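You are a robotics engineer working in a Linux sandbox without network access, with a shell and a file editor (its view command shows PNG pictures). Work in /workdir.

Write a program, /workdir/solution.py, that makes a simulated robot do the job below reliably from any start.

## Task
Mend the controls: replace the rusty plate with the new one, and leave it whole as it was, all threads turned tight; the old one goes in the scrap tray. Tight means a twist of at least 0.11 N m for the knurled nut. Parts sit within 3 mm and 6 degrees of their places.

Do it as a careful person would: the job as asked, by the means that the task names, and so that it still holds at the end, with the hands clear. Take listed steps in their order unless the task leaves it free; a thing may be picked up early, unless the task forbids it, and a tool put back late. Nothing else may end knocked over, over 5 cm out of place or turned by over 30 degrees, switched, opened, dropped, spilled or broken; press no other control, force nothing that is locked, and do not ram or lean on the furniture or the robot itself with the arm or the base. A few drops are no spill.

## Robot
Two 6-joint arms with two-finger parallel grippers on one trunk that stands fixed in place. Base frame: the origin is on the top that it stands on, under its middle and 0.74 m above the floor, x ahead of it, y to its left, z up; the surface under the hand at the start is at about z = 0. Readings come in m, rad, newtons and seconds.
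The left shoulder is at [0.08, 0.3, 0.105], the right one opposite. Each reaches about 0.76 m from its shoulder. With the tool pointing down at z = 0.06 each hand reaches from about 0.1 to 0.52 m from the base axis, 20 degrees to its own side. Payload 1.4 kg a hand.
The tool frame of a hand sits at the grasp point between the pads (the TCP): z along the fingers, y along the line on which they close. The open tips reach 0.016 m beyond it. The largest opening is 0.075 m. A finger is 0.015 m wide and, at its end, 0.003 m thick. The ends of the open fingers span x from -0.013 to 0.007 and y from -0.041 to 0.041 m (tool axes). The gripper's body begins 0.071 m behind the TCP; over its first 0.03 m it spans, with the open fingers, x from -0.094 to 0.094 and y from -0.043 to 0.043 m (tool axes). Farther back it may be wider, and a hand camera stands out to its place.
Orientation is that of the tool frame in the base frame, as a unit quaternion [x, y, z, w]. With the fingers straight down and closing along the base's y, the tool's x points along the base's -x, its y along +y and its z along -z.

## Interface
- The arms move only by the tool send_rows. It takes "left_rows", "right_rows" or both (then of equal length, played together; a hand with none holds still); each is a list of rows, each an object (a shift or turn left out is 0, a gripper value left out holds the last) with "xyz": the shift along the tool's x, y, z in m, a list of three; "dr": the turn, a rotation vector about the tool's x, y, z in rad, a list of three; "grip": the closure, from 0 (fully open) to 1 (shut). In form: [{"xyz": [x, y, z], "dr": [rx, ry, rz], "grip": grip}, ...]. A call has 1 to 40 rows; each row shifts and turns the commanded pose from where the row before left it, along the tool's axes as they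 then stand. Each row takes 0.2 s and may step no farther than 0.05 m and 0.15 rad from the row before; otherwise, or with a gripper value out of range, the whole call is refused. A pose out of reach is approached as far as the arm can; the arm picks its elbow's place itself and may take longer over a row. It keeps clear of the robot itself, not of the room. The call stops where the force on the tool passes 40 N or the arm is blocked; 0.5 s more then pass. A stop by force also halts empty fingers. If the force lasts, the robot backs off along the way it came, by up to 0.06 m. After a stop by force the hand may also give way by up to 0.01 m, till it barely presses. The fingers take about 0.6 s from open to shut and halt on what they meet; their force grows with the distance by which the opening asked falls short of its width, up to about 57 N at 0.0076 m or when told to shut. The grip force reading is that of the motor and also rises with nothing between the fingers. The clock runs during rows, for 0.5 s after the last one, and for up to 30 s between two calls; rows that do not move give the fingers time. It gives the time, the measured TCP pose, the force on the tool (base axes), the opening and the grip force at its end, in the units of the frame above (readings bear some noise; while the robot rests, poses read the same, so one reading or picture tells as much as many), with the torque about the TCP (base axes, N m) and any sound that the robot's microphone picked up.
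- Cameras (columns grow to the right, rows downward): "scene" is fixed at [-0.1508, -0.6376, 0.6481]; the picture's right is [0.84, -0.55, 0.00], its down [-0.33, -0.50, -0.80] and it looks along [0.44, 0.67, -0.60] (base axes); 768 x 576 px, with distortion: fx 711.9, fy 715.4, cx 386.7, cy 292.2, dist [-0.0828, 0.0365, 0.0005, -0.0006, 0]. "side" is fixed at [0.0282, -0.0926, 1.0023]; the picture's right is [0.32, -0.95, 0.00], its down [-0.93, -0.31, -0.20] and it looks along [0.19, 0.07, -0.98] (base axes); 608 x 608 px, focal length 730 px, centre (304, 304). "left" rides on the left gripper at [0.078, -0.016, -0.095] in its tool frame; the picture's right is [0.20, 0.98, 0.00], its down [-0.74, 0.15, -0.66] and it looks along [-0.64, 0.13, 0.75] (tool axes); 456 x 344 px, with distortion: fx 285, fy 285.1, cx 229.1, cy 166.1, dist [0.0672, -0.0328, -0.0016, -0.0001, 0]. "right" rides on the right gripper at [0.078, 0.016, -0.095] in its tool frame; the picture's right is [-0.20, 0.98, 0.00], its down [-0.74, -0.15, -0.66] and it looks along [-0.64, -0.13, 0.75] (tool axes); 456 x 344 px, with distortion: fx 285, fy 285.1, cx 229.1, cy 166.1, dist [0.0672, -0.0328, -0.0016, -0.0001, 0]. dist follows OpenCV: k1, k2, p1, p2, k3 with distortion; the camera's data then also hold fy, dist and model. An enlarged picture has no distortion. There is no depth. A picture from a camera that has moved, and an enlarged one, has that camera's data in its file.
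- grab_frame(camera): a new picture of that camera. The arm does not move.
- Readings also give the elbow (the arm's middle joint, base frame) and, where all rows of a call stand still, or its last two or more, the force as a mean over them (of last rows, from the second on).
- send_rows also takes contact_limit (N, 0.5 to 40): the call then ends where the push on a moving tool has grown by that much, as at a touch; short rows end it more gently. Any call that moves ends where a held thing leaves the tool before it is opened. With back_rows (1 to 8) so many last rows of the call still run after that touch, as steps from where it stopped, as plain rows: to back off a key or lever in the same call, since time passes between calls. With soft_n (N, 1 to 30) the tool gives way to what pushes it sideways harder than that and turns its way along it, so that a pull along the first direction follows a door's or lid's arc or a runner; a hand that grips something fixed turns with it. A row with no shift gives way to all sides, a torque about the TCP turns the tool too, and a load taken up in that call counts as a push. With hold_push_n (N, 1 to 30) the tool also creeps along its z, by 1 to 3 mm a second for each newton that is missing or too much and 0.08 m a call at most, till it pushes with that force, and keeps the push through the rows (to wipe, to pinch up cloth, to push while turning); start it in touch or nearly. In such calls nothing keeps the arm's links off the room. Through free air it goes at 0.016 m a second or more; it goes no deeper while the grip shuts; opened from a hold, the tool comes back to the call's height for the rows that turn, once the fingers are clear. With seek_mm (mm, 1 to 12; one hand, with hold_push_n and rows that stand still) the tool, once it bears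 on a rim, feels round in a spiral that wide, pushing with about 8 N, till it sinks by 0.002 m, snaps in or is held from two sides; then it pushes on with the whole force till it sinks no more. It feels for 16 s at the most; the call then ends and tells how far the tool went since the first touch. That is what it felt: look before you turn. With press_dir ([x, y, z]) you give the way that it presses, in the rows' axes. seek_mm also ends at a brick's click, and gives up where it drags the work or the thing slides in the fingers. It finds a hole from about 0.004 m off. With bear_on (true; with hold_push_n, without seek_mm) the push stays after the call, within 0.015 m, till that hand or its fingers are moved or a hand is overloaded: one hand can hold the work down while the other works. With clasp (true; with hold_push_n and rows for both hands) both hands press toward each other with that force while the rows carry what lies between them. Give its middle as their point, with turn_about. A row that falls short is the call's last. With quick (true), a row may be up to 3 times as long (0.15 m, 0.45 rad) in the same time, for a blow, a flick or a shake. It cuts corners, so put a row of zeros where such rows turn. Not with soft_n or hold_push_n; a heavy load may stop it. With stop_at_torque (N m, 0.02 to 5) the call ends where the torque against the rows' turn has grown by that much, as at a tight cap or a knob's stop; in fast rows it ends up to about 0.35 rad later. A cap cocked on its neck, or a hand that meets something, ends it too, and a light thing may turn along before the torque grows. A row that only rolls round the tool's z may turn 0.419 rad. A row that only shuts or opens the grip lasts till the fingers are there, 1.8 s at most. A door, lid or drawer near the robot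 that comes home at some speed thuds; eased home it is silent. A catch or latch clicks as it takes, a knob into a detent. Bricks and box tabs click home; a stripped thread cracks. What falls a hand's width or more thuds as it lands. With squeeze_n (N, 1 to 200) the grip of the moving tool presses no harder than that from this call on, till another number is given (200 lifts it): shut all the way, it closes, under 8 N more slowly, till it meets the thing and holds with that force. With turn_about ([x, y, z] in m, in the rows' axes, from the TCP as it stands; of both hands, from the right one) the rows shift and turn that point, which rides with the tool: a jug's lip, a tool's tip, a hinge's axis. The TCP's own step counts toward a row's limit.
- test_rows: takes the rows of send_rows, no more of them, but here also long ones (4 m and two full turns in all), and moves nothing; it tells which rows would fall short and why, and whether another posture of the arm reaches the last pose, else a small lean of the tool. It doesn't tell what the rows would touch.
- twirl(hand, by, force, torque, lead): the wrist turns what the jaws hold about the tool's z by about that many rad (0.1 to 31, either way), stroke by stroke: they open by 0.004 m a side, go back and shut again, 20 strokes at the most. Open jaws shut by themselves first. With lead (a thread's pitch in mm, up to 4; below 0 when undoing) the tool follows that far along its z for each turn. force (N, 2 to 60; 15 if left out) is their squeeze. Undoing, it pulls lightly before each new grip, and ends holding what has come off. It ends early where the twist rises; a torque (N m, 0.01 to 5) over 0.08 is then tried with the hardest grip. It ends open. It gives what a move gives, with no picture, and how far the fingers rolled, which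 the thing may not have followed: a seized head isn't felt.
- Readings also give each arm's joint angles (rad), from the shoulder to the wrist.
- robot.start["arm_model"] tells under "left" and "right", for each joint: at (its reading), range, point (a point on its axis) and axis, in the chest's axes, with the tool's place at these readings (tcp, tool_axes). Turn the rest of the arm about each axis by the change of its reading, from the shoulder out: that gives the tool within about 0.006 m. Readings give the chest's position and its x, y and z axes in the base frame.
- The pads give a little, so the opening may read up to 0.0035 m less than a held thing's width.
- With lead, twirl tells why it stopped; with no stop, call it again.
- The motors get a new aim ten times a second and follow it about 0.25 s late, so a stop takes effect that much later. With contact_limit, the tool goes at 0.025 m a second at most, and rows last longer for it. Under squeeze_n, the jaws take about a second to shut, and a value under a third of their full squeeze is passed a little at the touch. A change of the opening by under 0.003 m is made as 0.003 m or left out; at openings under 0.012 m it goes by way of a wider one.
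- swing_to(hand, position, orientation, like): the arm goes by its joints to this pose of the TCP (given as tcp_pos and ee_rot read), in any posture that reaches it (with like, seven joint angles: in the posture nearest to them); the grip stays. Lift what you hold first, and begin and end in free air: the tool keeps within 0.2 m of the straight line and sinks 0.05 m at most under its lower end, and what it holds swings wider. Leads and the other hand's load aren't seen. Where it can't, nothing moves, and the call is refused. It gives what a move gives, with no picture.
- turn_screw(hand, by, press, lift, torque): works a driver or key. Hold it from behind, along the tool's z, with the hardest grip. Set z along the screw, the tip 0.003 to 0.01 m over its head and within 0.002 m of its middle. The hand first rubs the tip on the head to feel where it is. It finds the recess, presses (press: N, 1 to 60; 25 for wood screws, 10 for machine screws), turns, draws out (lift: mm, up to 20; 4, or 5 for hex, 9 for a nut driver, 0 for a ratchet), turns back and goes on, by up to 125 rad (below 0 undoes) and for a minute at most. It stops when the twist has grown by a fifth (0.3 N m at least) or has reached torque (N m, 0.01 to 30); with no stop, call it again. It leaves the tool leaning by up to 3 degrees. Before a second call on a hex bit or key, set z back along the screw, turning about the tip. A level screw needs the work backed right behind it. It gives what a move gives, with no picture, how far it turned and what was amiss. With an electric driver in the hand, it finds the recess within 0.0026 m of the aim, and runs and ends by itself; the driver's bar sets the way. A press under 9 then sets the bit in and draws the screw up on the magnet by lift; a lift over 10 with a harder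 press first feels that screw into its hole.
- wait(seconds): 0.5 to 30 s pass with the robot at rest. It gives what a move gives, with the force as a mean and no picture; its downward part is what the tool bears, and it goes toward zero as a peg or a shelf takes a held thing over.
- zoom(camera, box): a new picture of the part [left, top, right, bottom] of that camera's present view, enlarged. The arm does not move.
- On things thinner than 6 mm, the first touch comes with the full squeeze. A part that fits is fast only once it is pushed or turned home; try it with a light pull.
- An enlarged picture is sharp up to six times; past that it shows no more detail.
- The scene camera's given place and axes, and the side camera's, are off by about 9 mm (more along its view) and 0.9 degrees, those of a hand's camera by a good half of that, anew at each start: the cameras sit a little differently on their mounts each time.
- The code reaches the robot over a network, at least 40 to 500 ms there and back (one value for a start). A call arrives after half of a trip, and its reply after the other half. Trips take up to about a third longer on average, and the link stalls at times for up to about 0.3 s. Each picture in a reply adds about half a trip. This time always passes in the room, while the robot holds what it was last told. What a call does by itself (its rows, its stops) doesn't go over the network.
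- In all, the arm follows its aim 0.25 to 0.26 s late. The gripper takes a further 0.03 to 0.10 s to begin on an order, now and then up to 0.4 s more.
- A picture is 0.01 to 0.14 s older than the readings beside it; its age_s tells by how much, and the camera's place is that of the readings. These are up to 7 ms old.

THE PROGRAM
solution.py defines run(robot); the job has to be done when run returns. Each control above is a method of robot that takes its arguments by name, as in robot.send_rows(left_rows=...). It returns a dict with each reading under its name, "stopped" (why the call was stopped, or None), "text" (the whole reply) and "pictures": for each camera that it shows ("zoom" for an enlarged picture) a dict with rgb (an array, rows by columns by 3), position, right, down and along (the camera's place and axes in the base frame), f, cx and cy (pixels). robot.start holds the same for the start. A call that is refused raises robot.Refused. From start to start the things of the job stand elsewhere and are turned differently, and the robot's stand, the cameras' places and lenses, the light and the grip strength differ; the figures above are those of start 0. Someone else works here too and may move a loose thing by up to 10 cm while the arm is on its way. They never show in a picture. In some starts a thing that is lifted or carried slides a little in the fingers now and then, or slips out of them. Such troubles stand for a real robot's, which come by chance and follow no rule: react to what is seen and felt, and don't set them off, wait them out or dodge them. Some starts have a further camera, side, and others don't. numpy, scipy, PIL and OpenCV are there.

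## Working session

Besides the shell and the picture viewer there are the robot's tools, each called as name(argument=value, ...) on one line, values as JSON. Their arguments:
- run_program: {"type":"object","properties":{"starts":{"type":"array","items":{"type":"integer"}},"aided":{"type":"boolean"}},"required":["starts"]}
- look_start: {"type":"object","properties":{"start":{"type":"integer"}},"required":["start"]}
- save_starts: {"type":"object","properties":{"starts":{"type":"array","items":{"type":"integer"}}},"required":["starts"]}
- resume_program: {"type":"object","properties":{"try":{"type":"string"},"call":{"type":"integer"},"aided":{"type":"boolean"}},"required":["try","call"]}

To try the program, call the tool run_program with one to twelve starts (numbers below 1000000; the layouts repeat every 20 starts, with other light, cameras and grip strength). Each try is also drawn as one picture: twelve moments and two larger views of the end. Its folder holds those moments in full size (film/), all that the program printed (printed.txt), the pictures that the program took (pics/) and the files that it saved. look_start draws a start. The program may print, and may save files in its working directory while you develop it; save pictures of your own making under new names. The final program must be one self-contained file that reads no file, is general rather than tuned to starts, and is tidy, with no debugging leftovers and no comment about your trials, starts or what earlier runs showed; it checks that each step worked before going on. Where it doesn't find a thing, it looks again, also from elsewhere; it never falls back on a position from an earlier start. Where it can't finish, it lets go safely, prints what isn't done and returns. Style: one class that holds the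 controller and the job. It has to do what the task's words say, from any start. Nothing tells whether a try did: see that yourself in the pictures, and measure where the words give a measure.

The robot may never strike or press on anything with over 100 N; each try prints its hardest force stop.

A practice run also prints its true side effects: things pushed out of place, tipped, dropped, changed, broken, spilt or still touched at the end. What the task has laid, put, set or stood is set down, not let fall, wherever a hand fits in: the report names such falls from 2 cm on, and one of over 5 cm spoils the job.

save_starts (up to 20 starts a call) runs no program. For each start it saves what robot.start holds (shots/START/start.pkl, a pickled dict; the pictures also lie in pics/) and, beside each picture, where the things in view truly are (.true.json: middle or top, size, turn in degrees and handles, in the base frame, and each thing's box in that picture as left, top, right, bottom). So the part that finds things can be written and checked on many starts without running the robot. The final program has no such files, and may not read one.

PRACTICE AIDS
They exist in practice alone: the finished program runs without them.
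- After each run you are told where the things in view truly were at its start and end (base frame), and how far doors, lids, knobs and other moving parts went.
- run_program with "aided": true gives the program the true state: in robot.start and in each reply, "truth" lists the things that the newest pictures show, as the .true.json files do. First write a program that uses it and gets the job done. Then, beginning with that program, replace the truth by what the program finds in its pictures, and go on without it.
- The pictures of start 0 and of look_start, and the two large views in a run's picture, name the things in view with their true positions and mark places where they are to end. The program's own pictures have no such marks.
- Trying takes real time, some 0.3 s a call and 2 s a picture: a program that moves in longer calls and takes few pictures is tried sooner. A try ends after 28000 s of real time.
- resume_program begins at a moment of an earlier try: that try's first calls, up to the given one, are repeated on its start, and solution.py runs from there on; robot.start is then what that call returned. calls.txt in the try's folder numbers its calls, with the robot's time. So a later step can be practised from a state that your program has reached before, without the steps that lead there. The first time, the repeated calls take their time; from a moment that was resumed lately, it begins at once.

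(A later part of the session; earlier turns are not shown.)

View /workdir/runs/022_start0/film.png

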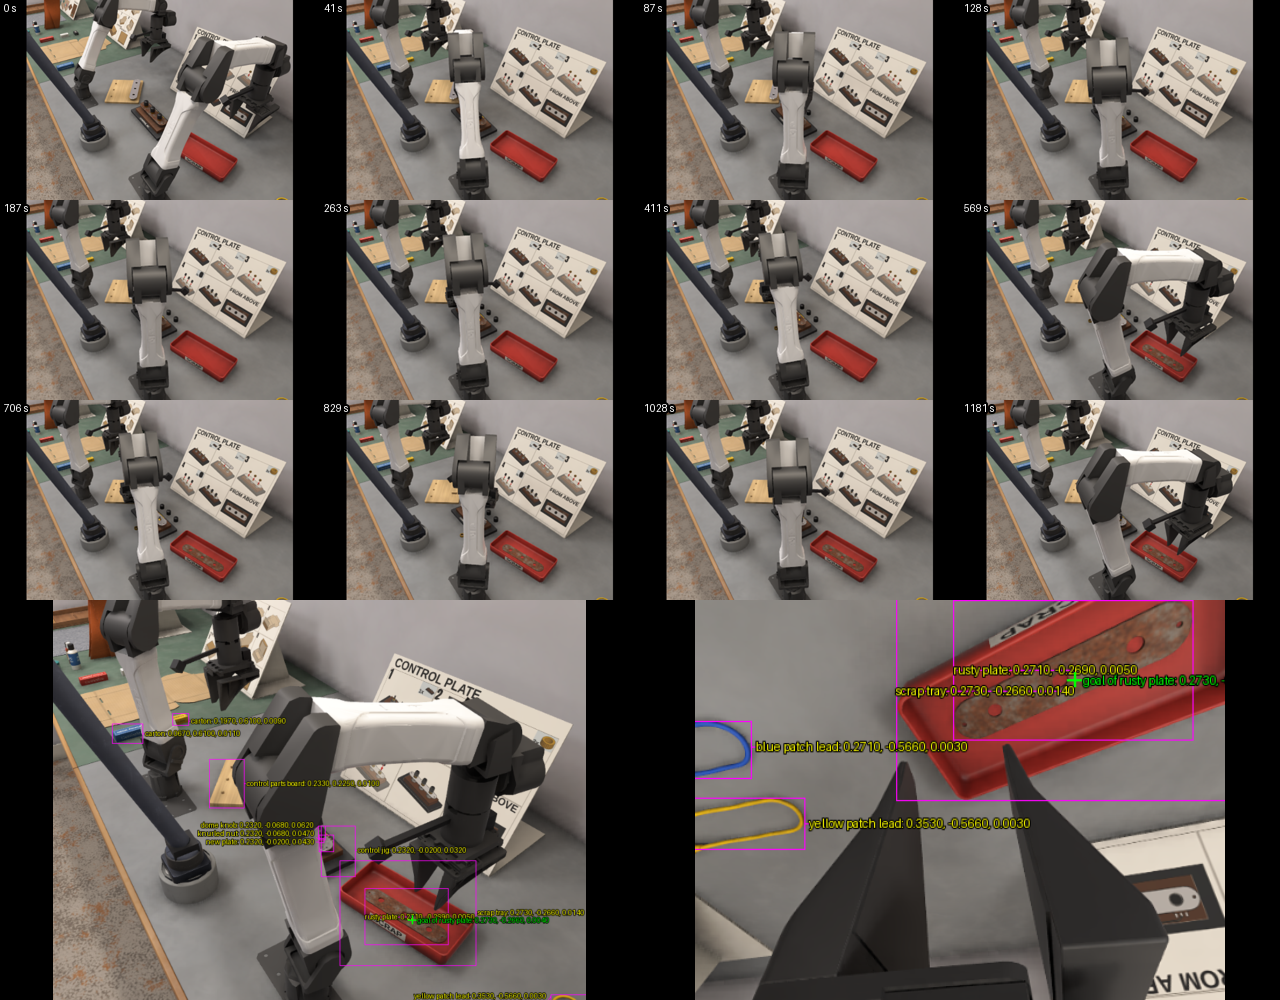

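run_program(starts=[2,3,4,6,7,8,9,10,11,12,13,14], aided=true)

```text
start 2: the program ran to its end; ended at 1125 s after 575 calls; force stops 0; side effects: none; picture: runs/023_start2/film.png
truly, at the start (base frame, m): new plate middle [0.291, 0.33, 0.02], turned -102.0 degrees; knurled nut middle [0.282, 0.128, 0.047], turned -90.0 degrees; dome knob middle [0.282, 0.128, 0.062], turned -90.0 degrees; knurled nut middle [0.282, 0.08, 0.047], turned -90.0 degrees; dome knob middle [0.282, 0.08, 0.062], turned -90.0 degrees; knurled nut middle [0.282, 0.032, 0.047], turned -90.0 degrees; dome knob middle [0.282, 0.032, 0.062], turned -90.0 degrees; rusty plate middle [0.282, 0.08, 0.043], turned -90.0 degrees; scrap tray top [0.297, -0.166, 0.004], turned -91.0 degrees; control parts board middle [0.244, 0.34, 0.01], turned -102.0 degrees; scrap tray middle [0.297, -0.166, 0.014], turned -91.0 degrees; yellow patch lead middle [0.403, -0.466, 0.003]; blue patch lead middle [0.321, -0.466, 0.003]; control jig middle [0.282, 0.08, 0.032], turned -90.0 degrees; control leaflet middle [0.584, 0.077, 0.133], turned -91.0 degrees
truly, at the end (base frame, m): new plate middle [0.281, 0.082, 0.043], turned -91.0 degrees; knurled nut middle [0.282, 0.129, 0.047], turned -64.0 degrees; dome knob middle [0.282, 0.129, 0.062], turned -90.0 degrees; knurled nut middle [0.282, 0.081, 0.047], turned -13.0 degrees; dome knob middle [0.282, 0.081, 0.062], turned -91.0 degrees; knurled nut middle [0.281, 0.033, 0.047], turned -47.0 degrees; dome knob middle [0.281, 0.033, 0.062], turned -89.0 degrees; rusty plate middle [0.304, -0.169, 0.005], turned -91.0 degrees; scrap tray top [0.305, -0.166, 0.004], turned -91.0 degrees; control parts board middle [0.244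, 0.34, 0.01], turned -102.0 degrees; red patch lead middle [0.239, -0.467, 0.003]; blue patch lead middle [0.321, -0.466, 0.003]; red plug middle [0.219, -0.55, 0.006], turned 90.0 degrees; red plug middle [0.259, -0.55, 0.006], turned 86.0 degrees; scrap tray middle [0.305, -0.166, 0.014], turned -91.0 degrees; blue plug middle [0.301, -0.55, 0.006], turned 125.0 degrees
516] fit knob black share 0.95 n 100 sigma [0.28 0.14 0.66] at [79.09 -2.44  0.86]
   [520] fit knob black share 0.71 n 98 sigma [0.23 0.13 0.46] at [78.81 -2.14  0.42]
[526] taking L t 1053 tcp [79.9 -2.6 19. ] lean [ 0.1 -0.2] yaw -38.8 F [0.8, -0.5, 0.9] Tz 0.01 w 37.7 0.1
[527] took L t 1054 tcp [79.3 -2.5 18.5] lean [-0.1 -0.1] yaw -38.8 F [-0.1, -0.3, 0.9] Tz -0.01 w 17.7 44.0
   [529] fit held share 0.80 n 74 sigma [0.28 0.16 0.52] at [77.52 -2.54 21.47]
   grip [ 0.04 -0.1   0.09  0.03  0.66  0.  ] [ 0.63 -0.1  17.96]
   [532] fit held share 0.95 n 88 sigma [0.24 0.16 0.44] at [ 0.92  1.87 71.13]
   grip [ 0.05 -0.03 -0.19  0.03  0.43  0.  ] [ 0.57 -0.13 18.15]
   down 0.063 [0. 0.] [ 1.98 -0.19 62.82]
   circled [-0.25  0.34 59.37]
   [542] send_rows says: heard: snap
[542] pushed [-0.33  0.3  51.26] L t 1078 tcp [-0.1  0.4 69.4] lean [ 0.8 -1.3] yaw -47.3 F [4.0, -3.5, 12.1] Tz 0.01 w 17.7 44.0
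[543] eased [-0.5   0.7  52.18] L t 1079 tcp [-0.2  0.7 70.3] lean [ 0.5 -0.9] yaw -47.3 F [-2.4, 2.5, -2.2] Tz -0.01 w 17.7 44.2
   [547] fit knob black share 0.83 n 129 sigma [0.22 0.15 0.6 ] at [-0.51  0.33 52.92]
CHECKPOINT fit_knob_2 call 547 t 1082.3 real 870
[547] STEP fit_knob 2 L t 1082 tcp [ 1.8 -1.2 99.7] lean [ 0.4 -0.6] yaw -47.3 F [0.2, 0.2, -1.4] Tz -0.03 w 37.7 0.0
   [550] fit knob black share 0.87 n 91 sigma [0.28 0.18 0.74] at [ 77.95 -49.03   0.85]
   [553] fit knob black share 0.52 n 73 sigma [0.23 0.17 0.47] at [ 77.94 -48.65   0.79]
[554] taking L t 1091 tcp [ 78.5 -49.   17.9] lean [-0.   0.3] yaw -43.8 F [4.2, -4.6, 1.1] Tz 0.03 w 37.7 0.0
[555] took L t 1093 tcp [ 77.  -48.6  16.2] lean [-0.4  0.1] yaw -43.9 F [-2.0, 1.8, -0.9] Tz 0.0 w 17.9 42.5
   [557] fit held share 0.94 n 85 sigma [0.26 0.16 0.48] at [ 75.1  -46.77  16.71]
   grip [-1.14 -0.15 -0.26  0.03  0.34 -0.  ] [ 0.32 -0.15 15.68]
   [560] fit held share 1.00 n 88 sigma [0.21 0.16 0.39] at [  0.09 -45.49  68.62]
   grip [-0.34 -0.02  0.54 -0.01  0.26 -0.  ] [ 0.66 -0.17 15.14]
   down 0.063 [0. 0.] [ 0.11 -0.26 63.28]
   circled [-0.23  1.47 56.98]
   [569] send_rows says: heard: snap
[569] pushed [ -0.62 -46.59  51.7 ] L t 1116 tcp [ -0.3 -46.9  66.9] lean [ 0.7 -0.4] yaw -52.6 F [3.4, -4.5, 10.9] Tz 0.01 w 17.9 42.0
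[570] eased [ -0.02 -45.61  52.77] L t 1117 tcp [  0.4 -46.   67.9] lean [ 0.5 -0.2] yaw -52.5 F [-0.6, 1.0, -0.1] Tz 0.07 w 17.9 42.5
   [574] fit knob black share 0.79 n 124 sigma [0.21 0.18 0.61] at [ -0.46 -47.71  52.65]
DONE t 1125.0 real 909 cpu 13

start 3: the program ran to its end; ended at 486 s after 241 calls; force stops 0; side effects: none; picture: runs/023_start3/film.png
truly, at the start (base frame, m): new plate middle [0.339, 0.36, 0.02], turned -83.0 degrees; knurled nut middle [0.282, 0.178, 0.047], turned -90.0 degrees; dome knob middle [0.282, 0.178, 0.062], turned -90.0 degrees; knurled nut middle [0.282, 0.13, 0.047], turned -90.0 degrees; dome knob middle [0.282, 0.13, 0.062], turned -90.0 degrees; knurled nut middle [0.282, 0.082, 0.047], turned -90.0 degrees; dome knob middle [0.282, 0.082, 0.062], turned -90.0 degrees; rusty plate middle [0.282, 0.13, 0.043], turned -90.0 degrees; scrap tray top [0.235, -0.137, 0.004], turned -102.0 degrees; yellow patch lead middle [0.403, -0.416, 0.003]; control parts board middle [0.292, 0.354, 0.01], turned -83.0 degrees; blue patch lead middle [0.321, -0.416, 0.003]; control leaflet middle [0.59, 0.183, 0.133], turned -100.0 degrees; control jig middle [0.282, 0.13, 0.032], turned -90.0 degrees; yellow plug middle [0.383, -0.5, 0.006], turned 96.0 degrees; yellow plug middle [0.423, -0.5, 0.006], turned 65.0 degrees
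truly, at the end (base frame, m): new plate middle [0.339, 0.36, 0.02], turned -83.0 degrees; knurled nut middle [0.205, 0.179, 0.003], turned 12.0 degrees; dome knob middle [0.363, 0.177, 0.009], turned -84.0 degrees; knurled nut middle [0.203, 0.128, 0.003], turned 8.0 degrees; dome knob middle [0.361, 0.129, 0.009], turned -83.0 degrees; knurled nut middle [0.205, 0.081, 0.003], turned 12.0 degrees; dome knob middle [0.36, 0.078, 0.009], turned -86.0 degrees; rusty plate middle [0.233, 0.119, 0.011], turned -90.0 degrees; scrap tray top [0.235, -0.137, 0.004], turned -102.0 degrees; control jig middle [0.282, 0.13, 0.032], turned -90.0 degrees; control parts board middle [0.292, 0.354, 0.01], turned -83.0 degrees; scrap tray middle [0.235, -0.137, 0.014], turned -102.0 degrees; control leaflet middle [0.59, 0.183, 0.133], turned -100.0 degrees; carton middle [0.247, 0.76, 0.009], turned 0.0 degrees; carton middle [0.117, 0.76, 0.011], turned 0.0 degrees
[-0.   0.3] yaw 64.9 F [-3.2, 2.6, -0.8] Tz -0.04 w 14.8 32.5
[202] pulled L t 428 tcp [ -0.4 -48.7  76.3] lean [-0.4  0.4] yaw 65.2 F [0.4, -0.8, -3.1] Tz 0.0 w 14.8 32.4
   [204] fit held share 0.93 n 70 sigma [0.63 0.17 0.82] at [ -1.   -47.74  77.64]
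   grip [ 0.02 -0.09  0.16  0.01 -0.57  0.  ] [-0.07 -0.09 16.44]
[206] bare: shown 1.00 odd 0.000 light -0.01 L t 435 tcp [-77.  -49.5  96.9] lean [-0.5  0.8] yaw -55.1 F [2.0, -1.2, 0.5] Tz 0.07 w 14.8 31.8
[208] setting down L t 438 tcp [-78.6 -49.5  17.5] lean [-0.2  0.6] yaw -55.2 F [0.2, 0.5, 0.9] Tz 0.01 w 14.8 32.5
[209] eased L t 439 tcp [-78.7 -48.9  17.7] lean [-0.3  0.6] yaw -55.2 F [0.0, 0.9, 0.3] Tz 0.0 w 14.8 32.0
   [212] fit nut brass share 0.95 n 77 sigma [0.28 0.31 0.63] at [-78.01 -48.12   0.02]
CHECKPOINT scrap_plate call 212 t 442.3 real 350
[212] STEP scrap_plate L t 442 tcp [-78.5 -45.3  42.9] lean [-0.9  1.3] yaw -55.2 F [-0.1, 1.0, -2.0] Tz 0.02 w 29.8 0.0
   NEWLY [('knurled nut', [0.205, 0.081, 0.003], 12.0, 0)]
   [215] fit jig share 0.97 n 191 sigma [0.16 0.11 0.22] at [  2.3  -15.38   2.17]
   [224] fit jig share 0.85 n 125 sigma [0.07 0.42 0.23] at [-1.01 -0.09  2.31]
   [229] fit jig share 0.86 n 131 sigma [0.09 0.25 0.23] at [ 0.69 -1.24 -1.63]
[236] took R t 478 tcp [ 0.4 -1.1 53.7] lean [-0.2 13.8] yaw 90.1 F [5.2, 10.0, 2.9] Tz -0.05 w 33.3 30.7
[237] lifted R t 480 tcp [-0.3 -1.2 87.7] lean [-0.  14.2] yaw 90.1 F [1.7, 3.5, 0.5] Tz 0.0 w 33.3 30.9
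   [238] STOPPED send_rows: stopped in row 5 (right hand): the held thing left the tool; the commanded pose is now the measured one
   [238] send_rows says: stopped in row 5 (right hand): the held thing left the tool; the commanded pose is now the measured one
Traceback (most recent call last):
  File "/workdir/dev.py", line 72, in full
    try: m.mend();print('DONE t',m.state['time_s'],'real %.0f'%(time.time()-T0),'cpu %.0f'%time.process_time())
         ~~~~~~^^
  File "mend", line 1179, in mend
  File "mend", line 1043, in scrap_plate
  File "mend", line 789, in search
  File "mend", line 589, in travel
  File "mend", line 564, in move
  File "mend", line 541, in send
mend.Slipped
CHECKPOINT failed call 238 t 482.6 real 372
[238] FAILED R t 483 tcp [ -6.8 -68.4  95.1] lean [ 0.5 10.6] yaw 78.2 F [0.8, 2.7, -1.2] Tz 0.0 w 0.0 37.0
   NEWLY [('rusty plate', [0.233, 0.119, 0.011], -90.0, 39), ('scrap tray', [0.235, -0.137, 0.014], -102.0, 0), ('carton', [0.247, 0.76, 0.009], 0.0, 0), ('carton', [0.117, 0.76, 0.011], 0.0, 0)]

start 4: the program ran to its end; ended at 791 s after 446 calls; force stops 0; side effects: cp nut1 is still touched; picture: runs/023_start4/film.png
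truly, at the start (base frame, m): new plate middle [0.263, 0.229, 0.02], turned -87.0 degrees; knurled nut middle [0.232, 0.028, 0.047], turned -90.0 degrees; dome knob middle [0.232, 0.028, 0.062], turned -90.0 degrees; knurled nut middle [0.232, -0.02, 0.047], turned -90.0 degrees; dome knob middle [0.232, -0.02, 0.062], turned -90.0 degrees; knurled nut middle [0.232, -0.068, 0.047], turned -90.0 degrees; dome knob middle [0.232, -0.068, 0.062], turned -90.0 degrees; rusty plate middle [0.232, -0.02, 0.043], turned -90.0 degrees; scrap tray top [0.244, -0.26, 0.004], turned -97.0 degrees; scrap tray middle [0.244, -0.26, 0.014], turned -97.0 degrees; control parts board middle [0.215, 0.226, 0.01], turned -87.0 degrees; control leaflet middle [0.486, 0.023, 0.133], turned -103.0 degrees; yellow patch lead middle [0.353, -0.566, 0.003]; blue patch lead middle [0.271, -0.566, 0.003]; control jig middle [0.232, -0.02, 0.032], turned -90.0 degrees; yellow plug middle [0.373, -0.65, 0.006], turned 65.0 degrees
truly, at the end (base frame, m): new plate middle [0.232, -0.019, 0.043], turned -91.0 degrees; knurled nut middle [0.232, 0.028, 0.047], turned -13.0 degrees; dome knob middle [0.311, 0.03, 0.009], turned -79.0 degrees; knurled nut middle [0.234, -0.018, 0.055], turned 18.0 degrees; dome knob middle [0.31, -0.017, 0.009], turned -99.0 degrees; knurled nut middle [0.155, -0.069, 0.003], turned 42.0 degrees; dome knob middle [0.313, -0.065, 0.009], turned -100.0 degrees; rusty plate middle [0.236, -0.26, 0.005], turned -97.0 degrees; scrap tray top [0.236, -0.26, 0.004], turned -97.0 degrees; control jig middle [0.232, -0.02, 0.032], turned -90.0 degrees; control parts board middle [0.215, 0.226, 0.01], turned -87.0 degrees; scrap tray middle [0.236, -0.26, 0.014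], turned -97.0 degrees; control leaflet middle [0.486, 0.023, 0.133], turned -103.0 degrees; carton middle [0.197, 0.61, 0.009], turned 0.0 degrees; carton middle [0.067, 0.61, 0.011], turned 0.0 degrees; shipping box right back ear middle [0.211, 0.72, 0.002], turned to 0.0 degrees (shut 90.0, open 0.0)
truly, parts that move: shipping box right back ear turns from 90 (shut) to 0 (open) degrees: 0 at the start, 0 to 0 on the way, 0 at the end
fit nut brass share 0.40 n 47 sigma [0.43 0.72 1.18] at [ 0.05 48.41 43.78]
CHECKPOINT fit_nut_1 call 363 t 646.3 real 510
[363] STEP fit_nut 1 L t 646 tcp [ 2.7 46.5 85.6] lean [-0.6 -0.3] yaw -72.4 F [-2.7, 3.2, -3.7] Tz 0.02 w 25.8 0.1
   NEWLY [('red patch lead', [0.189, -0.567, 0.003], None, None)]
   [367] fit nut brass share 0.96 n 78 sigma [0.21 0.34 0.61] at [-77.83   0.66   0.96]
   [370] fit nut brass share 0.92 n 97 sigma [0.23 0.4  0.53] at [-78.48   0.1    1.22]
[376] taking R t 665 tcp [-79.   -1.3  16.9] lean [ 0.  -0.2] yaw 71.2 F [-0.6, -0.7, 2.4] Tz 0.05 w 30.4 0.0
[377] took R t 666 tcp [-79.    1.5  16.9] lean [0.  0.8] yaw 70.9 F [-0.1, 1.6, 1.4] Tz 0.01 w 14.8 34.5
   [379] fit held share 0.01 n 1 sigma [20.31  3.96 23.36] at [-78.04   5.58  19.56]
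   grip [ 0.26 -0.    0.03  0.   -0.01 -0.  ] [ 1.08  0.   15.59]
   [381] fit jig share 0.85 n 145 sigma [0.12 0.15 0.25] at [ 1.28 -0.58 -0.3 ]
   [382] fit held share 0.03 n 2 sigma [20.42  4.15 23.49] at [-0.08  5.9  73.62]
   grip [ 0.25  0.    0.02 -0.   -0.    0.  ] [ 1.09  0.   15.6 ]
   [384] fit jig share 0.80 n 148 sigma [0.1  0.12 0.21] at [-0.08  0.2   0.05]
   down 0.063 [0. 0.] [ 0.84  0.01 63.14]
   circled [ 0.69 -0.42 63.14]
   down 0.063 [0. 0.] [ 0.47  0.5  63.33]
   circled [ 1.6  -0.31 63.15]
   down 0.063 [1.5 0. ] [ 2.76  1.65 63.13]
   circled [ 2.2   1.15 63.33]
   down 0.063 [-1.5  0. ] [-1.91 -0.09 61.23]
   down 0.051000000000000004 [0. 0.] [-0.25 -0.81 51.38]
   circled [-0.96 -0.41 51.42]
   down 0.051000000000000004 [0. 0.] [-0.66 -0.51 51.66]
   circled [-0.9  -0.34 51.83]
   down 0.051000000000000004 [1.5 0. ] [ 0.91 -1.21 51.59]
   circled [ 1.02 -1.46 51.67]
   down 0.051000000000000004 [-1.5  0. ] [-0.   -0.47 51.86]
   circled [-1.28 -0.05 51.72]
   down 0.051000000000000004 [0.  1.5] [-0.73  0.29 51.65]
   circled [-0.95  0.35 51.62]
   down 0.051000000000000004 [ 0.  -1.5] [-0.55  0.16 51.62]
   circled [-0.46  0.07 51.72]
Traceback (most recent call last):
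  File "/workdir/dev.py", line 72, in full
    try: m.mend();print('DONE t',m.state['time_s'],'real %.0f'%(time.time()-T0),'cpu %.0f'%time.process_time())
         ~~~~~~^^
  File "mend", line 1185, in mend
  File "mend", line 1113, in fit_nut
mend.Unfinished: a nut does not go on its post
CHECKPOINT failed call 443 t 788.4 real 642
[443] FAILED R t 788 tcp [ 0.3  0.8 67.4] lean [-0.1  1.4] yaw 58.1 F [0.4, 1.6, 4.3] Tz -0.03 w 14.6 33.5
   NEWLY [('knurled nut', [0.234, -0.018, 0.055], 18.0, 1)]

start 6: the program ran to its end; ended at 872 s after 521 calls; force stops 0; side effects: none; picture: runs/023_start6/film.png
truly, at the start (base frame, m): new plate middle [0.249, 0.334, 0.02], turned -91.0 degrees; dome knob middle [0.232, 0.128, 0.062], turned -90.0 degrees; dome knob middle [0.232, 0.08, 0.062], turned -90.0 degrees; dome knob middle [0.232, 0.032, 0.062], turned -90.0 degrees; rusty plate middle [0.232, 0.08, 0.043], turned -90.0 degrees; scrap tray top [0.183, -0.208, 0.004], turned -95.0 degrees; control parts board middle [0.201, 0.335, 0.01], turned -91.0 degrees; yellow patch lead middle [0.353, -0.466, 0.003]; blue patch lead middle [0.271, -0.466, 0.003]; control jig middle [0.232, 0.08, 0.032], turned -90.0 degrees; scrap tray middle [0.183, -0.208, 0.014], turned -95.0 degrees; yellow plug middle [0.373, -0.55, 0.006], turned 65.0 degrees; yellow plug middle [0.333, -0.55, 0.006], turned 96.0 degrees; red patch lead middle [0.189, -0.467, 0.003]; blue plug middle [0.291, -0.55, 0.006], turned 87.0 degrees; blue plug middle [0.251, -0.55, 0.006], turned 125.0 degrees
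truly, at the end (base frame, m): new plate middle [0.232, 0.081, 0.043], turned -90.0 degrees; dome knob middle [0.232, 0.129, 0.062], turned -89.0 degrees; knurled nut middle [0.232, 0.081, 0.047], turned -31.0 degrees; dome knob middle [0.232, 0.081, 0.062], turned -90.0 degrees; knurled nut middle [0.232, 0.033, 0.047], turned -74.0 degrees; dome knob middle [0.232, 0.033, 0.062], turned -90.0 degrees; rusty plate middle [0.177, -0.209, 0.005], turned -95.0 degrees; scrap tray top [0.175, -0.208, 0.004], turned -95.0 degrees; control parts board middle [0.201, 0.335, 0.01], turned -91.0 degrees; blue patch lead middle [0.271, -0.466, 0.003]; yellow patch lead middle [0.353, -0.466, 0.003]; blue plug middle [0.251, -0.55, 0.006], turned 125.0 degrees; blue plug middle [0.291, -0.55, 0.006], turned 87.0 degrees; red plug middle [0.209, -0.55, 0.006], turned 86.0 degrees; yellow plug middle [0.333, -0.55, 0.006], turned 96.0 degrees; scrap tray middle [0.175, -0.208, 0.014], turned -95.0 degrees
03 sigma [0.27 0.18 0.73] at [78.52 -2.33  0.44]
   [473] fit knob black share 0.75 n 105 sigma [0.22 0.17 0.46] at [78.36 -2.44  0.1 ]
[473] taking L t 823 tcp [78.2 -1.  17.3] lean [0.1 0.2] yaw -35.6 F [1.5, -0.5, 1.3] Tz 0.01 w 37.6 0.2
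[474] took L t 824 tcp [77.8 -1.6 16.2] lean [-0.   0.1] yaw -35.6 F [1.3, -2.2, 1.3] Tz 0.03 w 17.9 39.1
   [476] fit held share 0.93 n 89 sigma [0.27 0.15 0.51] at [76.36 -1.35 17.33]
   grip [ 0.38 -0.09 -0.22  0.04  0.36 -0.  ] [-1.38 -0.09 16.29]
   [479] fit held share 0.98 n 94 sigma [0.26 0.15 0.48] at [-0.6   3.11 67.58]
   grip [-0.08 -0.04  0.04  0.04  0.61  0.  ] [-1.3  -0.12 16.25]
   down 0.063 [0. 0.] [-0.33 -0.38 61.6 ]
   [486] send_rows says: heard: snap
[486] pushed [-0.13  0.37 51.89] L t 834 tcp [-1.2  1.6 68.1] lean [ 0.9 -0.8] yaw -44.5 F [2.2, -3.2, 13.7] Tz 0.07 w 17.9 39.7
[487] eased [-0.31  0.35 52.39] L t 835 tcp [-1.4  1.6 68.6] lean [ 0.9 -1. ] yaw -44.6 F [-1.7, 3.4, -1.3] Tz 0.02 w 17.9 39.5
   [491] fit knob black share 0.84 n 132 sigma [0.21 0.17 0.57] at [-0.57  0.25 52.56]
CHECKPOINT fit_knob_2 call 491 t 837.6 real 702
[491] STEP fit_knob 2 L t 838 tcp [-1.3  0.4 95.2] lean [ 1.  -0.9] yaw -44.7 F [3.6, -3.1, 0.6] Tz -0.05 w 37.6 0.0
   [494] fit knob black share 0.87 n 91 sigma [0.26 0.21 0.78] at [ 80.99 -49.26   0.12]
   [498] fit knob black share 0.53 n 74 sigma [0.23 0.21 0.53] at [ 80.71 -49.06  -0.1 ]
[499] taking L t 844 tcp [ 80.  -49.5  17.3] lean [ 0.1 -0. ] yaw -41.4 F [0.6, 1.0, 0.6] Tz -0.04 w 37.6 0.0
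[500] took L t 846 tcp [ 79.9 -48.9  15.5] lean [-0.2 -0. ] yaw -41.4 F [1.9, -1.4, 1.8] Tz -0.01 w 17.9 39.7
   [502] fit held share 0.90 n 86 sigma [0.3  0.16 0.57] at [ 79.58 -48.16  17.16]
   grip [ 0.2  -0.11 -0.26  0.02  0.12  0.  ] [-0.9  -0.11 15.89]
   [505] fit held share 0.95 n 91 sigma [0.24 0.15 0.48] at [ -0.95 -46.93  70.04]
   grip [-0.16  0.02  0.27 -0.02  0.24  0.  ] [-0.74 -0.1  15.62]
   down 0.063 [0. 0.] [-0.44  0.61 61.9 ]
   circled [-0.64  0.91 56.63]
   [515] send_rows says: heard: snap
[515] pushed [  0.05 -47.06  51.83] L t 865 tcp [ -0.5 -46.2  67.4] lean [ 0.5 -0.9] yaw -50.8 F [0.5, -1.4, 11.2] Tz 0.09 w 17.9 39.1
[516] eased [  0.28 -47.04  52.67] L t 866 tcp [ -0.2 -46.3  68.3] lean [ 0.3 -0.5] yaw -50.8 F [0.0, -2.8, 1.5] Tz 0.09 w 17.9 39.5
   [519] fit jig share 0.87 n 164 sigma [0.17 0.18 0.38] at [ 0.62  0.6  -0.37]
   [520] fit knob black share 0.78 n 121 sigma [0.2  0.21 0.61] at [ -0.42 -47.62  52.8 ]
DONE t 872.3 real 737 cpu 12

start 7: the program ran to its end; ended at 949 s after 535 calls; force stops 0; side effects: none; picture: runs/023_start7/film.png
truly, at the start (base frame, m): new plate middle [0.306, 0.212, 0.02], turned -72.0 degrees; knurled nut middle [0.282, -0.022, 0.047], turned -90.0 degrees; dome knob middle [0.282, -0.022, 0.062], turned -90.0 degrees; knurled nut middle [0.282, -0.07, 0.047], turned -90.0 degrees; dome knob middle [0.282, -0.07, 0.062], turned -90.0 degrees; knurled nut middle [0.282, -0.118, 0.047], turned -90.0 degrees; dome knob middle [0.282, -0.118, 0.062], turned -90.0 degrees; rusty plate middle [0.282, -0.07, 0.043], turned -90.0 degrees; scrap tray top [0.281, -0.309, 0.004], turned -104.0 degrees; scrap tray middle [0.281, -0.309, 0.014], turned -104.0 degrees; control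 parts board middle [0.26, 0.197, 0.01], turned -72.0 degrees; control jig middle [0.282, -0.07, 0.032], turned -90.0 degrees; control leaflet middle [0.586, -0.031, 0.133], turned -103.0 degrees; yellow patch lead middle [0.403, -0.616, 0.003]; blue patch lead middle [0.321, -0.616, 0.003]; carton middle [0.117, 0.56, 0.011], turned 0.0 degrees
truly, at the end (base frame, m): new plate middle [0.282, -0.07, 0.043], turned -91.0 degrees; knurled nut middle [0.282, -0.022, 0.047], turned -60.0 degrees; dome knob middle [0.282, -0.022, 0.062], turned -89.0 degrees; knurled nut middle [0.282, -0.07, 0.047], turned -63.0 degrees; dome knob middle [0.282, -0.07, 0.062], turned -90.0 degrees; knurled nut middle [0.282, -0.118, 0.047], turned -68.0 degrees; dome knob middle [0.282, -0.118, 0.062], turned -90.0 degrees; rusty plate middle [0.277, -0.308, 0.005], turned -104.0 degrees; scrap tray top [0.281, -0.309, 0.004], turned -104.0 degrees; scrap tray middle [0.281, -0.309, 0.014], turned -104.0 degrees; control parts board middle [0.26, 0.197, 0.01], turned -72.0 degrees; carton middle [0.247, 0.56, 0.009], turned 0.0 degrees; carton middle [0.117, 0.56, 0.011], turned 0.0 degrees; red patch lead middle [0.239, -0.617, 0.003]; blue patch lead middle [0.321, -0.616, 0.003]; yellow patch lead middle [0.403, -0.616, 0.003]
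truly, parts that move: shipping box right back ear turns from 90 (shut) to 0 (open) degrees: 0 at the start, 0 to 0 on the way, 0 at the end; shipping box right side turns from 90 (shut) to 0 (open) degrees: 0 at the start, 0 to 0 on the way, 0 at the end; shipping box right front ear turns from 90 (shut) to 0 (open) degrees: -0 at the start, -0 to -0 on the way, -0 at the end
2
[475] STEP fit_knob 1 R t 887 tcp [ -0.6 -48.   93.9] lean [ 0.1 -0.1] yaw 38.5 F [0.0, -0.4, -2.3] Tz 0.02 w 37.8 0.0
   [478] fit knob black share 0.93 n 98 sigma [0.29 0.16 0.7 ] at [79.01  3.1   1.3 ]
   [480] fit knob black share 0.63 n 89 sigma [0.27 0.14 0.49] at [77.21  2.5   0.97]
[484] taking R t 896 tcp [76.8  2.2 17.7] lean [-0.4  0. ] yaw 37.5 F [0.2, -0.2, -0.5] Tz -0.02 w 37.8 0.1
[485] took R t 897 tcp [76.8  2.6 17.9] lean [-0.3  0.1] yaw 37.5 F [0.4, 0.1, 1.0] Tz -0.01 w 17.9 50.1
   [487] fit held share 0.77 n 70 sigma [0.31 0.16 0.56] at [76.02  1.76 24.44]
   grip [ 0.32  0.08  0.15 -0.    0.24 -0.  ] [-0.66  0.08 16.8 ]
   [490] fit held share 0.92 n 85 sigma [0.27 0.18 0.46] at [ 1.28 -1.35 73.52]
   grip [ 0.23  0.05 -0.45 -0.03  0.2  -0.  ] [-0.89  0.14 17.25]
   down 0.063 [0. 0.] [-0.15 -0.62 60.3 ]
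   [498] send_rows says: heard: snap
[498] pushed [-0.01 -0.87 51.79] R t 910 tcp [-0.7 -1.8 69. ] lean [0.4 0.7] yaw 45.4 F [4.2, 4.3, 11.6] Tz 0.0 w 17.9 49.6
[499] eased [-0.51 -0.87 52.4 ] R t 911 tcp [-1.2 -1.8 69.6] lean [0.4 0.6] yaw 45.4 F [-3.2, -3.2, -2.9] Tz 0.0 w 17.9 50.1
   [503] fit knob black share 0.79 n 125 sigma [0.24 0.17 0.61] at [-0.51 -0.38 52.73]
CHECKPOINT fit_knob_0 call 503 t 914.3 real 760
[503] STEP fit_knob 0 R t 914 tcp [-1.3 -2.3 95.8] lean [0.5 0.2] yaw 45.3 F [-1.0, -1.4, -1.7] Tz 0.07 w 37.8 0.1
   [506] fit knob black share 0.99 n 105 sigma [0.25 0.19 0.69] at [78.27 47.66  0.79]
   [510] fit knob black share 0.75 n 105 sigma [0.22 0.18 0.51] at [77.92 47.82  0.65]
[513] taking R t 924 tcp [78.9 48.3 18.7] lean [-0.2  0.3] yaw 42.7 F [4.8, 6.0, 0.9] Tz -0.09 w 37.8 0.2
[514] took R t 925 tcp [77.8 48.7 16.6] lean [-0.2  0.1] yaw 42.8 F [0.4, -0.4, 0.7] Tz 0.03 w 17.5 50.4
   [516] fit held share 0.83 n 74 sigma [0.27 0.17 0.51] at [76.54 47.09 20.08]
   grip [-0.57  0.1  -0.13 -0.01 -0.02 -0.  ] [ 1.07  0.1  16.03]
   [519] fit held share 1.00 n 89 sigma [0.26 0.17 0.47] at [ 0.2  47.45 70.44]
   grip [ 0.03  0.03 -0.06  0.    0.08 -0.  ] [ 1.03  0.13 16.09]
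   down 0.063 [0. 0.] [ 0.27 -0.6  60.78]
   [529] send_rows says: heard: snap
[529] pushed [ 0.06 47.44 52.15] R t 940 tcp [ 0.8 48.  68.2] lean [0.1 0.6] yaw 51.1 F [3.8, 4.8, 12.4] Tz 0.0 w 17.5 50.4
[530] eased [-0.86 47.33 53.16] R t 941 tcp [-0.1 47.9 69.3] lean [-0.   0.5] yaw 51.2 F [-3.4, -5.1, -0.7] Tz 0.03 w 17.5 49.9
   [534] fit knob black share 0.84 n 131 sigma [0.2  0.19 0.59] at [-0.34 47.63 52.65]
DONE t 949.0 real 791 cpu 12

start 8: the program ran to its end; ended at 876 s after 504 calls; force stops 0; side effects: none; picture: runs/023_start8/film.png
truly, at the start (base frame, m): new plate middle [0.291, 0.404, 0.02], turned -59.0 degrees; knurled nut middle [0.282, 0.178, 0.047], turned -90.0 degrees; dome knob middle [0.282, 0.178, 0.062], turned -90.0 degrees; knurled nut middle [0.282, 0.13, 0.047], turned -90.0 degrees; dome knob middle [0.282, 0.13, 0.062], turned -90.0 degrees; knurled nut middle [0.282, 0.082, 0.047], turned -90.0 degrees; dome knob middle [0.282, 0.082, 0.062], turned -90.0 degrees; rusty plate middle [0.282, 0.13, 0.043], turned -90.0 degrees; scrap tray top [0.272, -0.128, 0.004], turned -76.0 degrees; yellow patch lead middle [0.403, -0.416, 0.003]; blue patch lead middle [0.321, -0.416, 0.003]; control leaflet middle [0.549, 0.162, 0.133], turned -81.0 degrees; control parts board middle [0.25, 0.38, 0.01], turned -59.0 degrees; control jig middle [0.282, 0.13, 0.032], turned -90.0 degrees; red patch lead middle [0.239, -0.417, 0.003]; yellow plug middle [0.423, -0.5, 0.006], turned 65.0 degrees
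truly, at the end (base frame, m): new plate middle [0.281, 0.13, 0.043], turned -90.0 degrees; knurled nut middle [0.281, 0.179, 0.047], turned -13.0 degrees; dome knob middle [0.281, 0.179, 0.062], turned -87.0 degrees; knurled nut middle [0.281, 0.131, 0.047], turned -18.0 degrees; dome knob middle [0.361, 0.128, 0.009], turned -84.0 degrees; knurled nut middle [0.282, 0.083, 0.047], turned -18.0 degrees; dome knob middle [0.362, 0.078, 0.009], turned -82.0 degrees; rusty plate middle [0.271, -0.127, 0.005], turned -76.0 degrees; scrap tray top [0.272, -0.128, 0.004], turned -76.0 degrees; red patch lead middle [0.239, -0.417, 0.003]; blue patch lead middle [0.321, -0.416, 0.003]; control jig middle [0.281, 0.131, 0.032], turned -90.0 degrees; red plug middle [0.259, -0.5, 0.006], turned 86.0 degrees; blue plug middle [0.301, -0.5, 0.006], turned 125.0 degrees; red plug middle [0.219, -0.5, 0.006], turned 90.0 degrees; blue plug middle [0.341, -0.5, 0.006], turned 87.0 degrees
 [ -0.4 -47.9  60.7] lean [-0.2 -0.3] yaw -53.6 F [-1.1, -0.8, 1.0] Tz 0.22 w 14.7 42.3
   [444] fit nut brass share 0.42 n 50 sigma [0.61 0.62 1.26] at [  0.05 -48.05  43.85]
CHECKPOINT fit_knob_0 call 444 t 823.9 real 644
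[444] STEP fit_knob 0 L t 824 tcp [ -0.6 -46.5  89.2] lean [ 0.1 -0.1] yaw -54.1 F [-2.5, 2.3, -2.3] Tz -0.04 w 25.8 0.1
   [447] fit knob black share 0.72 n 76 sigma [0.35 0.13 0.82] at [80.53 48.4   0.74]
   [450] fit knob black share 0.57 n 80 sigma [0.32 0.13 0.58] at [79.73 47.3   0.89]
[454] taking L t 833 tcp [79.2 46.2 17.8] lean [-0.1  0.1] yaw -16.4 F [-0.8, 1.6, -0.6] Tz 0.01 w 37.8 0.0
[455] took L t 834 tcp [79.9 46.4 18.6] lean [ 0.1 -0.1] yaw -16.5 F [-1.5, 1.0, -0.2] Tz -0.02 w 18.0 40.8
   [457] fit held share 0.87 n 79 sigma [0.29 0.15 0.59] at [78.48 46.54 23.34]
   grip [ 0.41 -0.   -0.19  0.01 -0.14 -0.  ] [-0.01 -0.   17.86]
   [460] fit held share 0.84 n 76 sigma [0.28 0.16 0.56] at [-0.23 49.21 73.38]
   grip [-0.33 -0.1   0.49  0.01  0.91 -0.  ] [ 0.32 -0.11 17.37]
   down 0.063 [0. 0.] [-0.21  0.54 61.05]
   [467] send_rows says: heard: snap
[467] pushed [ 0.08 48.43 52.08] L t 845 tcp [-0.  48.6 69.4] lean [ 1.5 -0.7] yaw -21.6 F [2.2, -2.7, 13.7] Tz 0.07 w 18.0 41.0
[468] eased [-0.47 48.4  52.61] L t 846 tcp [-0.5 48.5 70. ] lean [ 1.1 -0.5] yaw -21.7 F [-2.4, 2.3, -1.1] Tz 0.03 w 18.0 40.9
   [472] fit knob black share 0.67 n 104 sigma [0.29 0.12 0.68] at [-0.43 47.89 52.62]
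CHECKPOINT fit_knob_1 call 472 t 848.5 real 664
[472] STEP fit_knob 1 L t 848 tcp [ 0.1 47.8 98. ] lean [ 0.8 -0.3] yaw -21.9 F [-0.5, 1.1, -1.1] Tz 0.0 w 37.8 0.1
   [475] fit knob black share 0.86 n 90 sigma [0.32 0.13 0.77] at [79.65 -3.8   0.82]
   [479] fit knob black share 0.49 n 68 sigma [0.3  0.14 0.59] at [79.8  -3.89  0.9 ]
[479] TROUBLE fetch L t 855 tcp [82.6 -5.  21.9] lean [ 0.3 -0.1] yaw -24.8 F [1.7, -0.5, 1.4] Tz 0.07 w 37.8 0.1
Traceback (most recent call last):
  File "/workdir/dev.py", line 72, in full
    try: m.mend();print('DONE t',m.state['time_s'],'real %.0f'%(time.time()-T0),'cpu %.0f'%time.process_time())
         ~~~~~~^^
  File "mend", line 1185, in mend
  File "mend", line 1146, in fit_knob
  File "mend", line 888, in fetch
  File "mend", line 799, in search
mend.Unfinished: the knob was not found
CHECKPOINT failed call 501 t 874.4 real 680
[501] FAILED L t 874 tcp [-85.   74.4 135.2] lean [ 0.3 -0.1] yaw -23.5 F [0.9, -2.2, 1.4] Tz 0.07 w 37.8 0.1
   NEWLY [('yellow plug', [0.383, -0.5, 0.006], 96.0, 90)]

start 9: the program ran to its end; ended at 1008 s after 517 calls; force stops 0; side effects: none; picture: runs/023_start9/film.png
truly, at the start (base frame, m): new plate middle [0.335, 0.293, 0.02], turned -103.0 degrees; knurled nut middle [0.282, 0.078, 0.047], turned -90.0 degrees; dome knob middle [0.282, 0.078, 0.062], turned -90.0 degrees; knurled nut middle [0.282, 0.03, 0.047], turned -90.0 degrees; dome knob middle [0.282, 0.03, 0.062], turned -90.0 degrees; knurled nut middle [0.282, -0.018, 0.047], turned -90.0 degrees; dome knob middle [0.282, -0.018, 0.062], turned -90.0 degrees; rusty plate middle [0.282, 0.03, 0.043], turned -90.0 degrees; scrap tray top [0.253, -0.263, 0.004], turned -88.0 degrees; control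 parts board middle [0.288, 0.303, 0.01], turned -103.0 degrees; scrap tray middle [0.253, -0.263, 0.014], turned -88.0 degrees; yellow patch lead middle [0.403, -0.516, 0.003]; blue patch lead middle [0.321, -0.516, 0.003]; control leaflet middle [0.556, 0.062, 0.133], turned -97.0 degrees; red patch lead middle [0.239, -0.517, 0.003]; control jig middle [0.282, 0.03, 0.032], turned -90.0 degrees
truly, at the end (base frame, m): new plate middle [0.282, 0.031, 0.043], turned -91.0 degrees; knurled nut middle [0.282, 0.078, 0.047], turned -66.0 degrees; dome knob middle [0.282, 0.078, 0.062], turned -90.0 degrees; knurled nut middle [0.282, 0.03, 0.047], turned -35.0 degrees; dome knob middle [0.282, 0.03, 0.062], turned -90.0 degrees; knurled nut middle [0.282, -0.018, 0.047], turned -64.0 degrees; dome knob middle [0.282, -0.018, 0.062], turned -89.0 degrees; rusty plate middle [0.251, -0.265, 0.005], turned -89.0 degrees; scrap tray top [0.249, -0.264, 0.004], turned -88.0 degrees; control parts board middle [0.288, 0.303, 0.01], turned -103.0 degrees; scrap tray middle [0.249, -0.264, 0.014], turned -88.0 degrees; red patch lead middle [0.239, -0.517, 0.003]; blue patch lead middle [0.321, -0.516, 0.003]; yellow patch lead middle [0.403, -0.516, 0.003]; red plug middle [0.259, -0.6, 0.006], turned 86.0 degrees; red plug middle [0.219, -0.6, 0.006], turned 90.0 degrees
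truly, parts that move: shipping box right back ear turns from 90 (shut) to 0 (open) degrees: 0 at the start, 0 to 0 on the way, 0 at the end
96.5] lean [-0.  -0.3] yaw 54.9 F [0.3, -1.0, -2.0] Tz -0.05 w 37.8 0.1
   [467] fit knob black share 0.92 n 97 sigma [0.26 0.19 0.75] at [76.48 -5.73  0.32]
   [470] fit knob black share 0.75 n 104 sigma [0.22 0.17 0.49] at [76.39 -5.41 -0.33]
[470] taking L t 948 tcp [76.6 -5.  17.7] lean [-0.2  0. ] yaw -41.3 F [-2.1, 2.9, -0.1] Tz 0.07 w 37.8 0.0
[471] took L t 950 tcp [76.6 -5.  15.7] lean [0.1 0. ] yaw -41.5 F [2.8, -2.0, 2.3] Tz 0.02 w 17.9 40.7
   [473] fit held share 0.88 n 78 sigma [0.27 0.16 0.52] at [75.76 -4.2  15.07]
   grip [ 0.57 -0.06 -0.22  0.01 -0.01  0.  ] [-0.67 -0.06 16.25]
   [476] fit held share 1.00 n 88 sigma [0.25 0.16 0.46] at [ 1.42  1.68 68.6 ]
   grip [-0.21 -0.1   0.25  0.04  0.95 -0.  ] [-0.46 -0.16 16.  ]
   down 0.063 [0. 0.] [-0.06  0.62 59.64]
   [484] send_rows says: heard: snap
[484] pushed [-0.03  0.5  51.54] L t 964 tcp [-0.6  1.4 67.5] lean [ 1.3 -1.5] yaw -49.1 F [1.9, -1.1, 9.7] Tz 0.04 w 17.9 40.9
[485] eased [-0.43  1.09 52.35] L t 965 tcp [-0.9  1.9 68.3] lean [ 1.  -1.1] yaw -49.1 F [-4.3, 5.5, -2.3] Tz 0.03 w 17.9 40.7
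   [489] fit knob black share 0.83 n 131 sigma [0.21 0.16 0.59] at [-0.47  0.36 52.88]
CHECKPOINT fit_knob_0 call 489 t 967.9 real 768
[489] STEP fit_knob 0 L t 968 tcp [-0.1  0.1 96.2] lean [ 0.5 -0.6] yaw -49.1 F [-1.7, 2.3, -2.9] Tz -0.04 w 37.8 0.0
   [492] fit knob black share 0.80 n 83 sigma [0.3  0.16 0.76] at [78.47 47.64  0.6 ]
   [495] fit knob black share 0.52 n 72 sigma [0.28 0.17 0.53] at [78.38 47.76  0.17]
[496] taking L t 976 tcp [78.1 48.5 17.6] lean [0.1 0.1] yaw -35.2 F [0.1, -0.1, 1.1] Tz -0.01 w 37.8 0.1
[497] took L t 978 tcp [78.2 49.3 15.7] lean [-0.2  0. ] yaw -35.1 F [2.0, -1.5, 2.6] Tz -0.01 w 17.9 41.1
   [499] fit held share 0.82 n 71 sigma [0.28 0.17 0.56] at [77.3  50.89 18.12]
   grip [ 0.04  0.07 -0.16 -0.01 -0.24 -0.  ] [-1.14  0.07 15.74]
   [502] fit held share 0.74 n 65 sigma [0.26 0.17 0.52] at [ 2.82 50.03 70.5 ]
   grip [-0.18 -0.1   0.28  0.02  0.6   0.  ] [-0.96 -0.03 15.47]
   down 0.063 [0. 0.] [-0.69  0.27 62.11]
   circled [-0.26  0.8  58.3 ]
   [511] send_rows says: heard: snap
[511] pushed [-0.18 48.48 52.1 ] L t 1000 tcp [-1.  49.2 67.6] lean [ 0.6 -0. ] yaw -43.3 F [4.0, -3.1, 11.8] Tz -0.01 w 17.9 40.8
[512] eased [-0.58 48.97 52.81] L t 1001 tcp [-1.4 49.7 68.3] lean [ 0.6 -0. ] yaw -43.3 F [-1.8, 3.6, -1.1] Tz 0.0 w 17.9 40.7
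   [516] fit knob black share 0.68 n 106 sigma [0.26 0.18 0.67] at [-0.57 48.11 52.88]
DONE t 1008.0 real 811 cpu 12

start 10: the program ran to its end; ended at 524 s after 329 calls; force stops 0; side effects: none; picture: runs/023_start10/film.png
truly, at the start (base frame, m): new plate middle [0.283, 0.343, 0.02], turned -110.0 degrees; knurled nut middle [0.232, 0.178, 0.047], turned -90.0 degrees; dome knob middle [0.232, 0.178, 0.062], turned -90.0 degrees; knurled nut middle [0.232, 0.13, 0.047], turned -90.0 degrees; dome knob middle [0.232, 0.13, 0.062], turned -90.0 degrees; knurled nut middle [0.232, 0.082, 0.047], turned -90.0 degrees; dome knob middle [0.232, 0.082, 0.062], turned -90.0 degrees; rusty plate middle [0.232, 0.13, 0.043], turned -90.0 degrees; scrap tray top [0.193, -0.142, 0.004], turned -93.0 degrees; control leaflet middle [0.5, 0.184, 0.133], turned -86.0 degrees; yellow patch lead middle [0.353, -0.416, 0.003]; blue patch lead middle [0.271, -0.416, 0.003]; control parts board middle [0.238, 0.359, 0.01], turned -110.0 degrees; blue plug middle [0.291, -0.5, 0.006], turned 87.0 degrees; control jig middle [0.232, 0.13, 0.032], turned -90.0 degrees; red patch lead middle [0.189, -0.417, 0.003]
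truly, at the end (base frame, m): new plate middle [0.231, 0.13, 0.043], turned 90.0 degrees; knurled nut middle [0.156, 0.181, 0.003], turned 4.0 degrees; dome knob middle [0.312, 0.175, 0.009], turned -81.0 degrees; knurled nut middle [0.153, 0.129, 0.003], turned 9.0 degrees; dome knob middle [0.311, 0.128, 0.009], turned -81.0 degrees; knurled nut middle [0.154, 0.081, 0.003], turned 8.0 degrees; dome knob middle [0.31, 0.081, 0.009], turned -80.0 degrees; rusty plate middle [0.193, -0.145, 0.005], turned -93.0 degrees; scrap tray top [0.191, -0.142, 0.004], turned -93.0 degrees; blue patch lead middle [0.271, -0.416, 0.003]; yellow patch lead middle [0.353, -0.416, 0.003]; control jig middle [0.232, 0.131, 0.032], turned -90.0 degrees; blue plug middle [0.251, -0.5, 0.006], turned 125.0 degrees; blue plug middle [0.291, -0.5, 0.006], turned 87.0 degrees; red plug middle [0.209, -0.5, 0.006], turned 86.0 degrees; yellow plug middle [0.333, -0.5, 0.006], turned 96.0 degrees
 brass share 0.92 n 98 sigma [0.28 0.24 0.59] at [-76.38  50.25   0.35]
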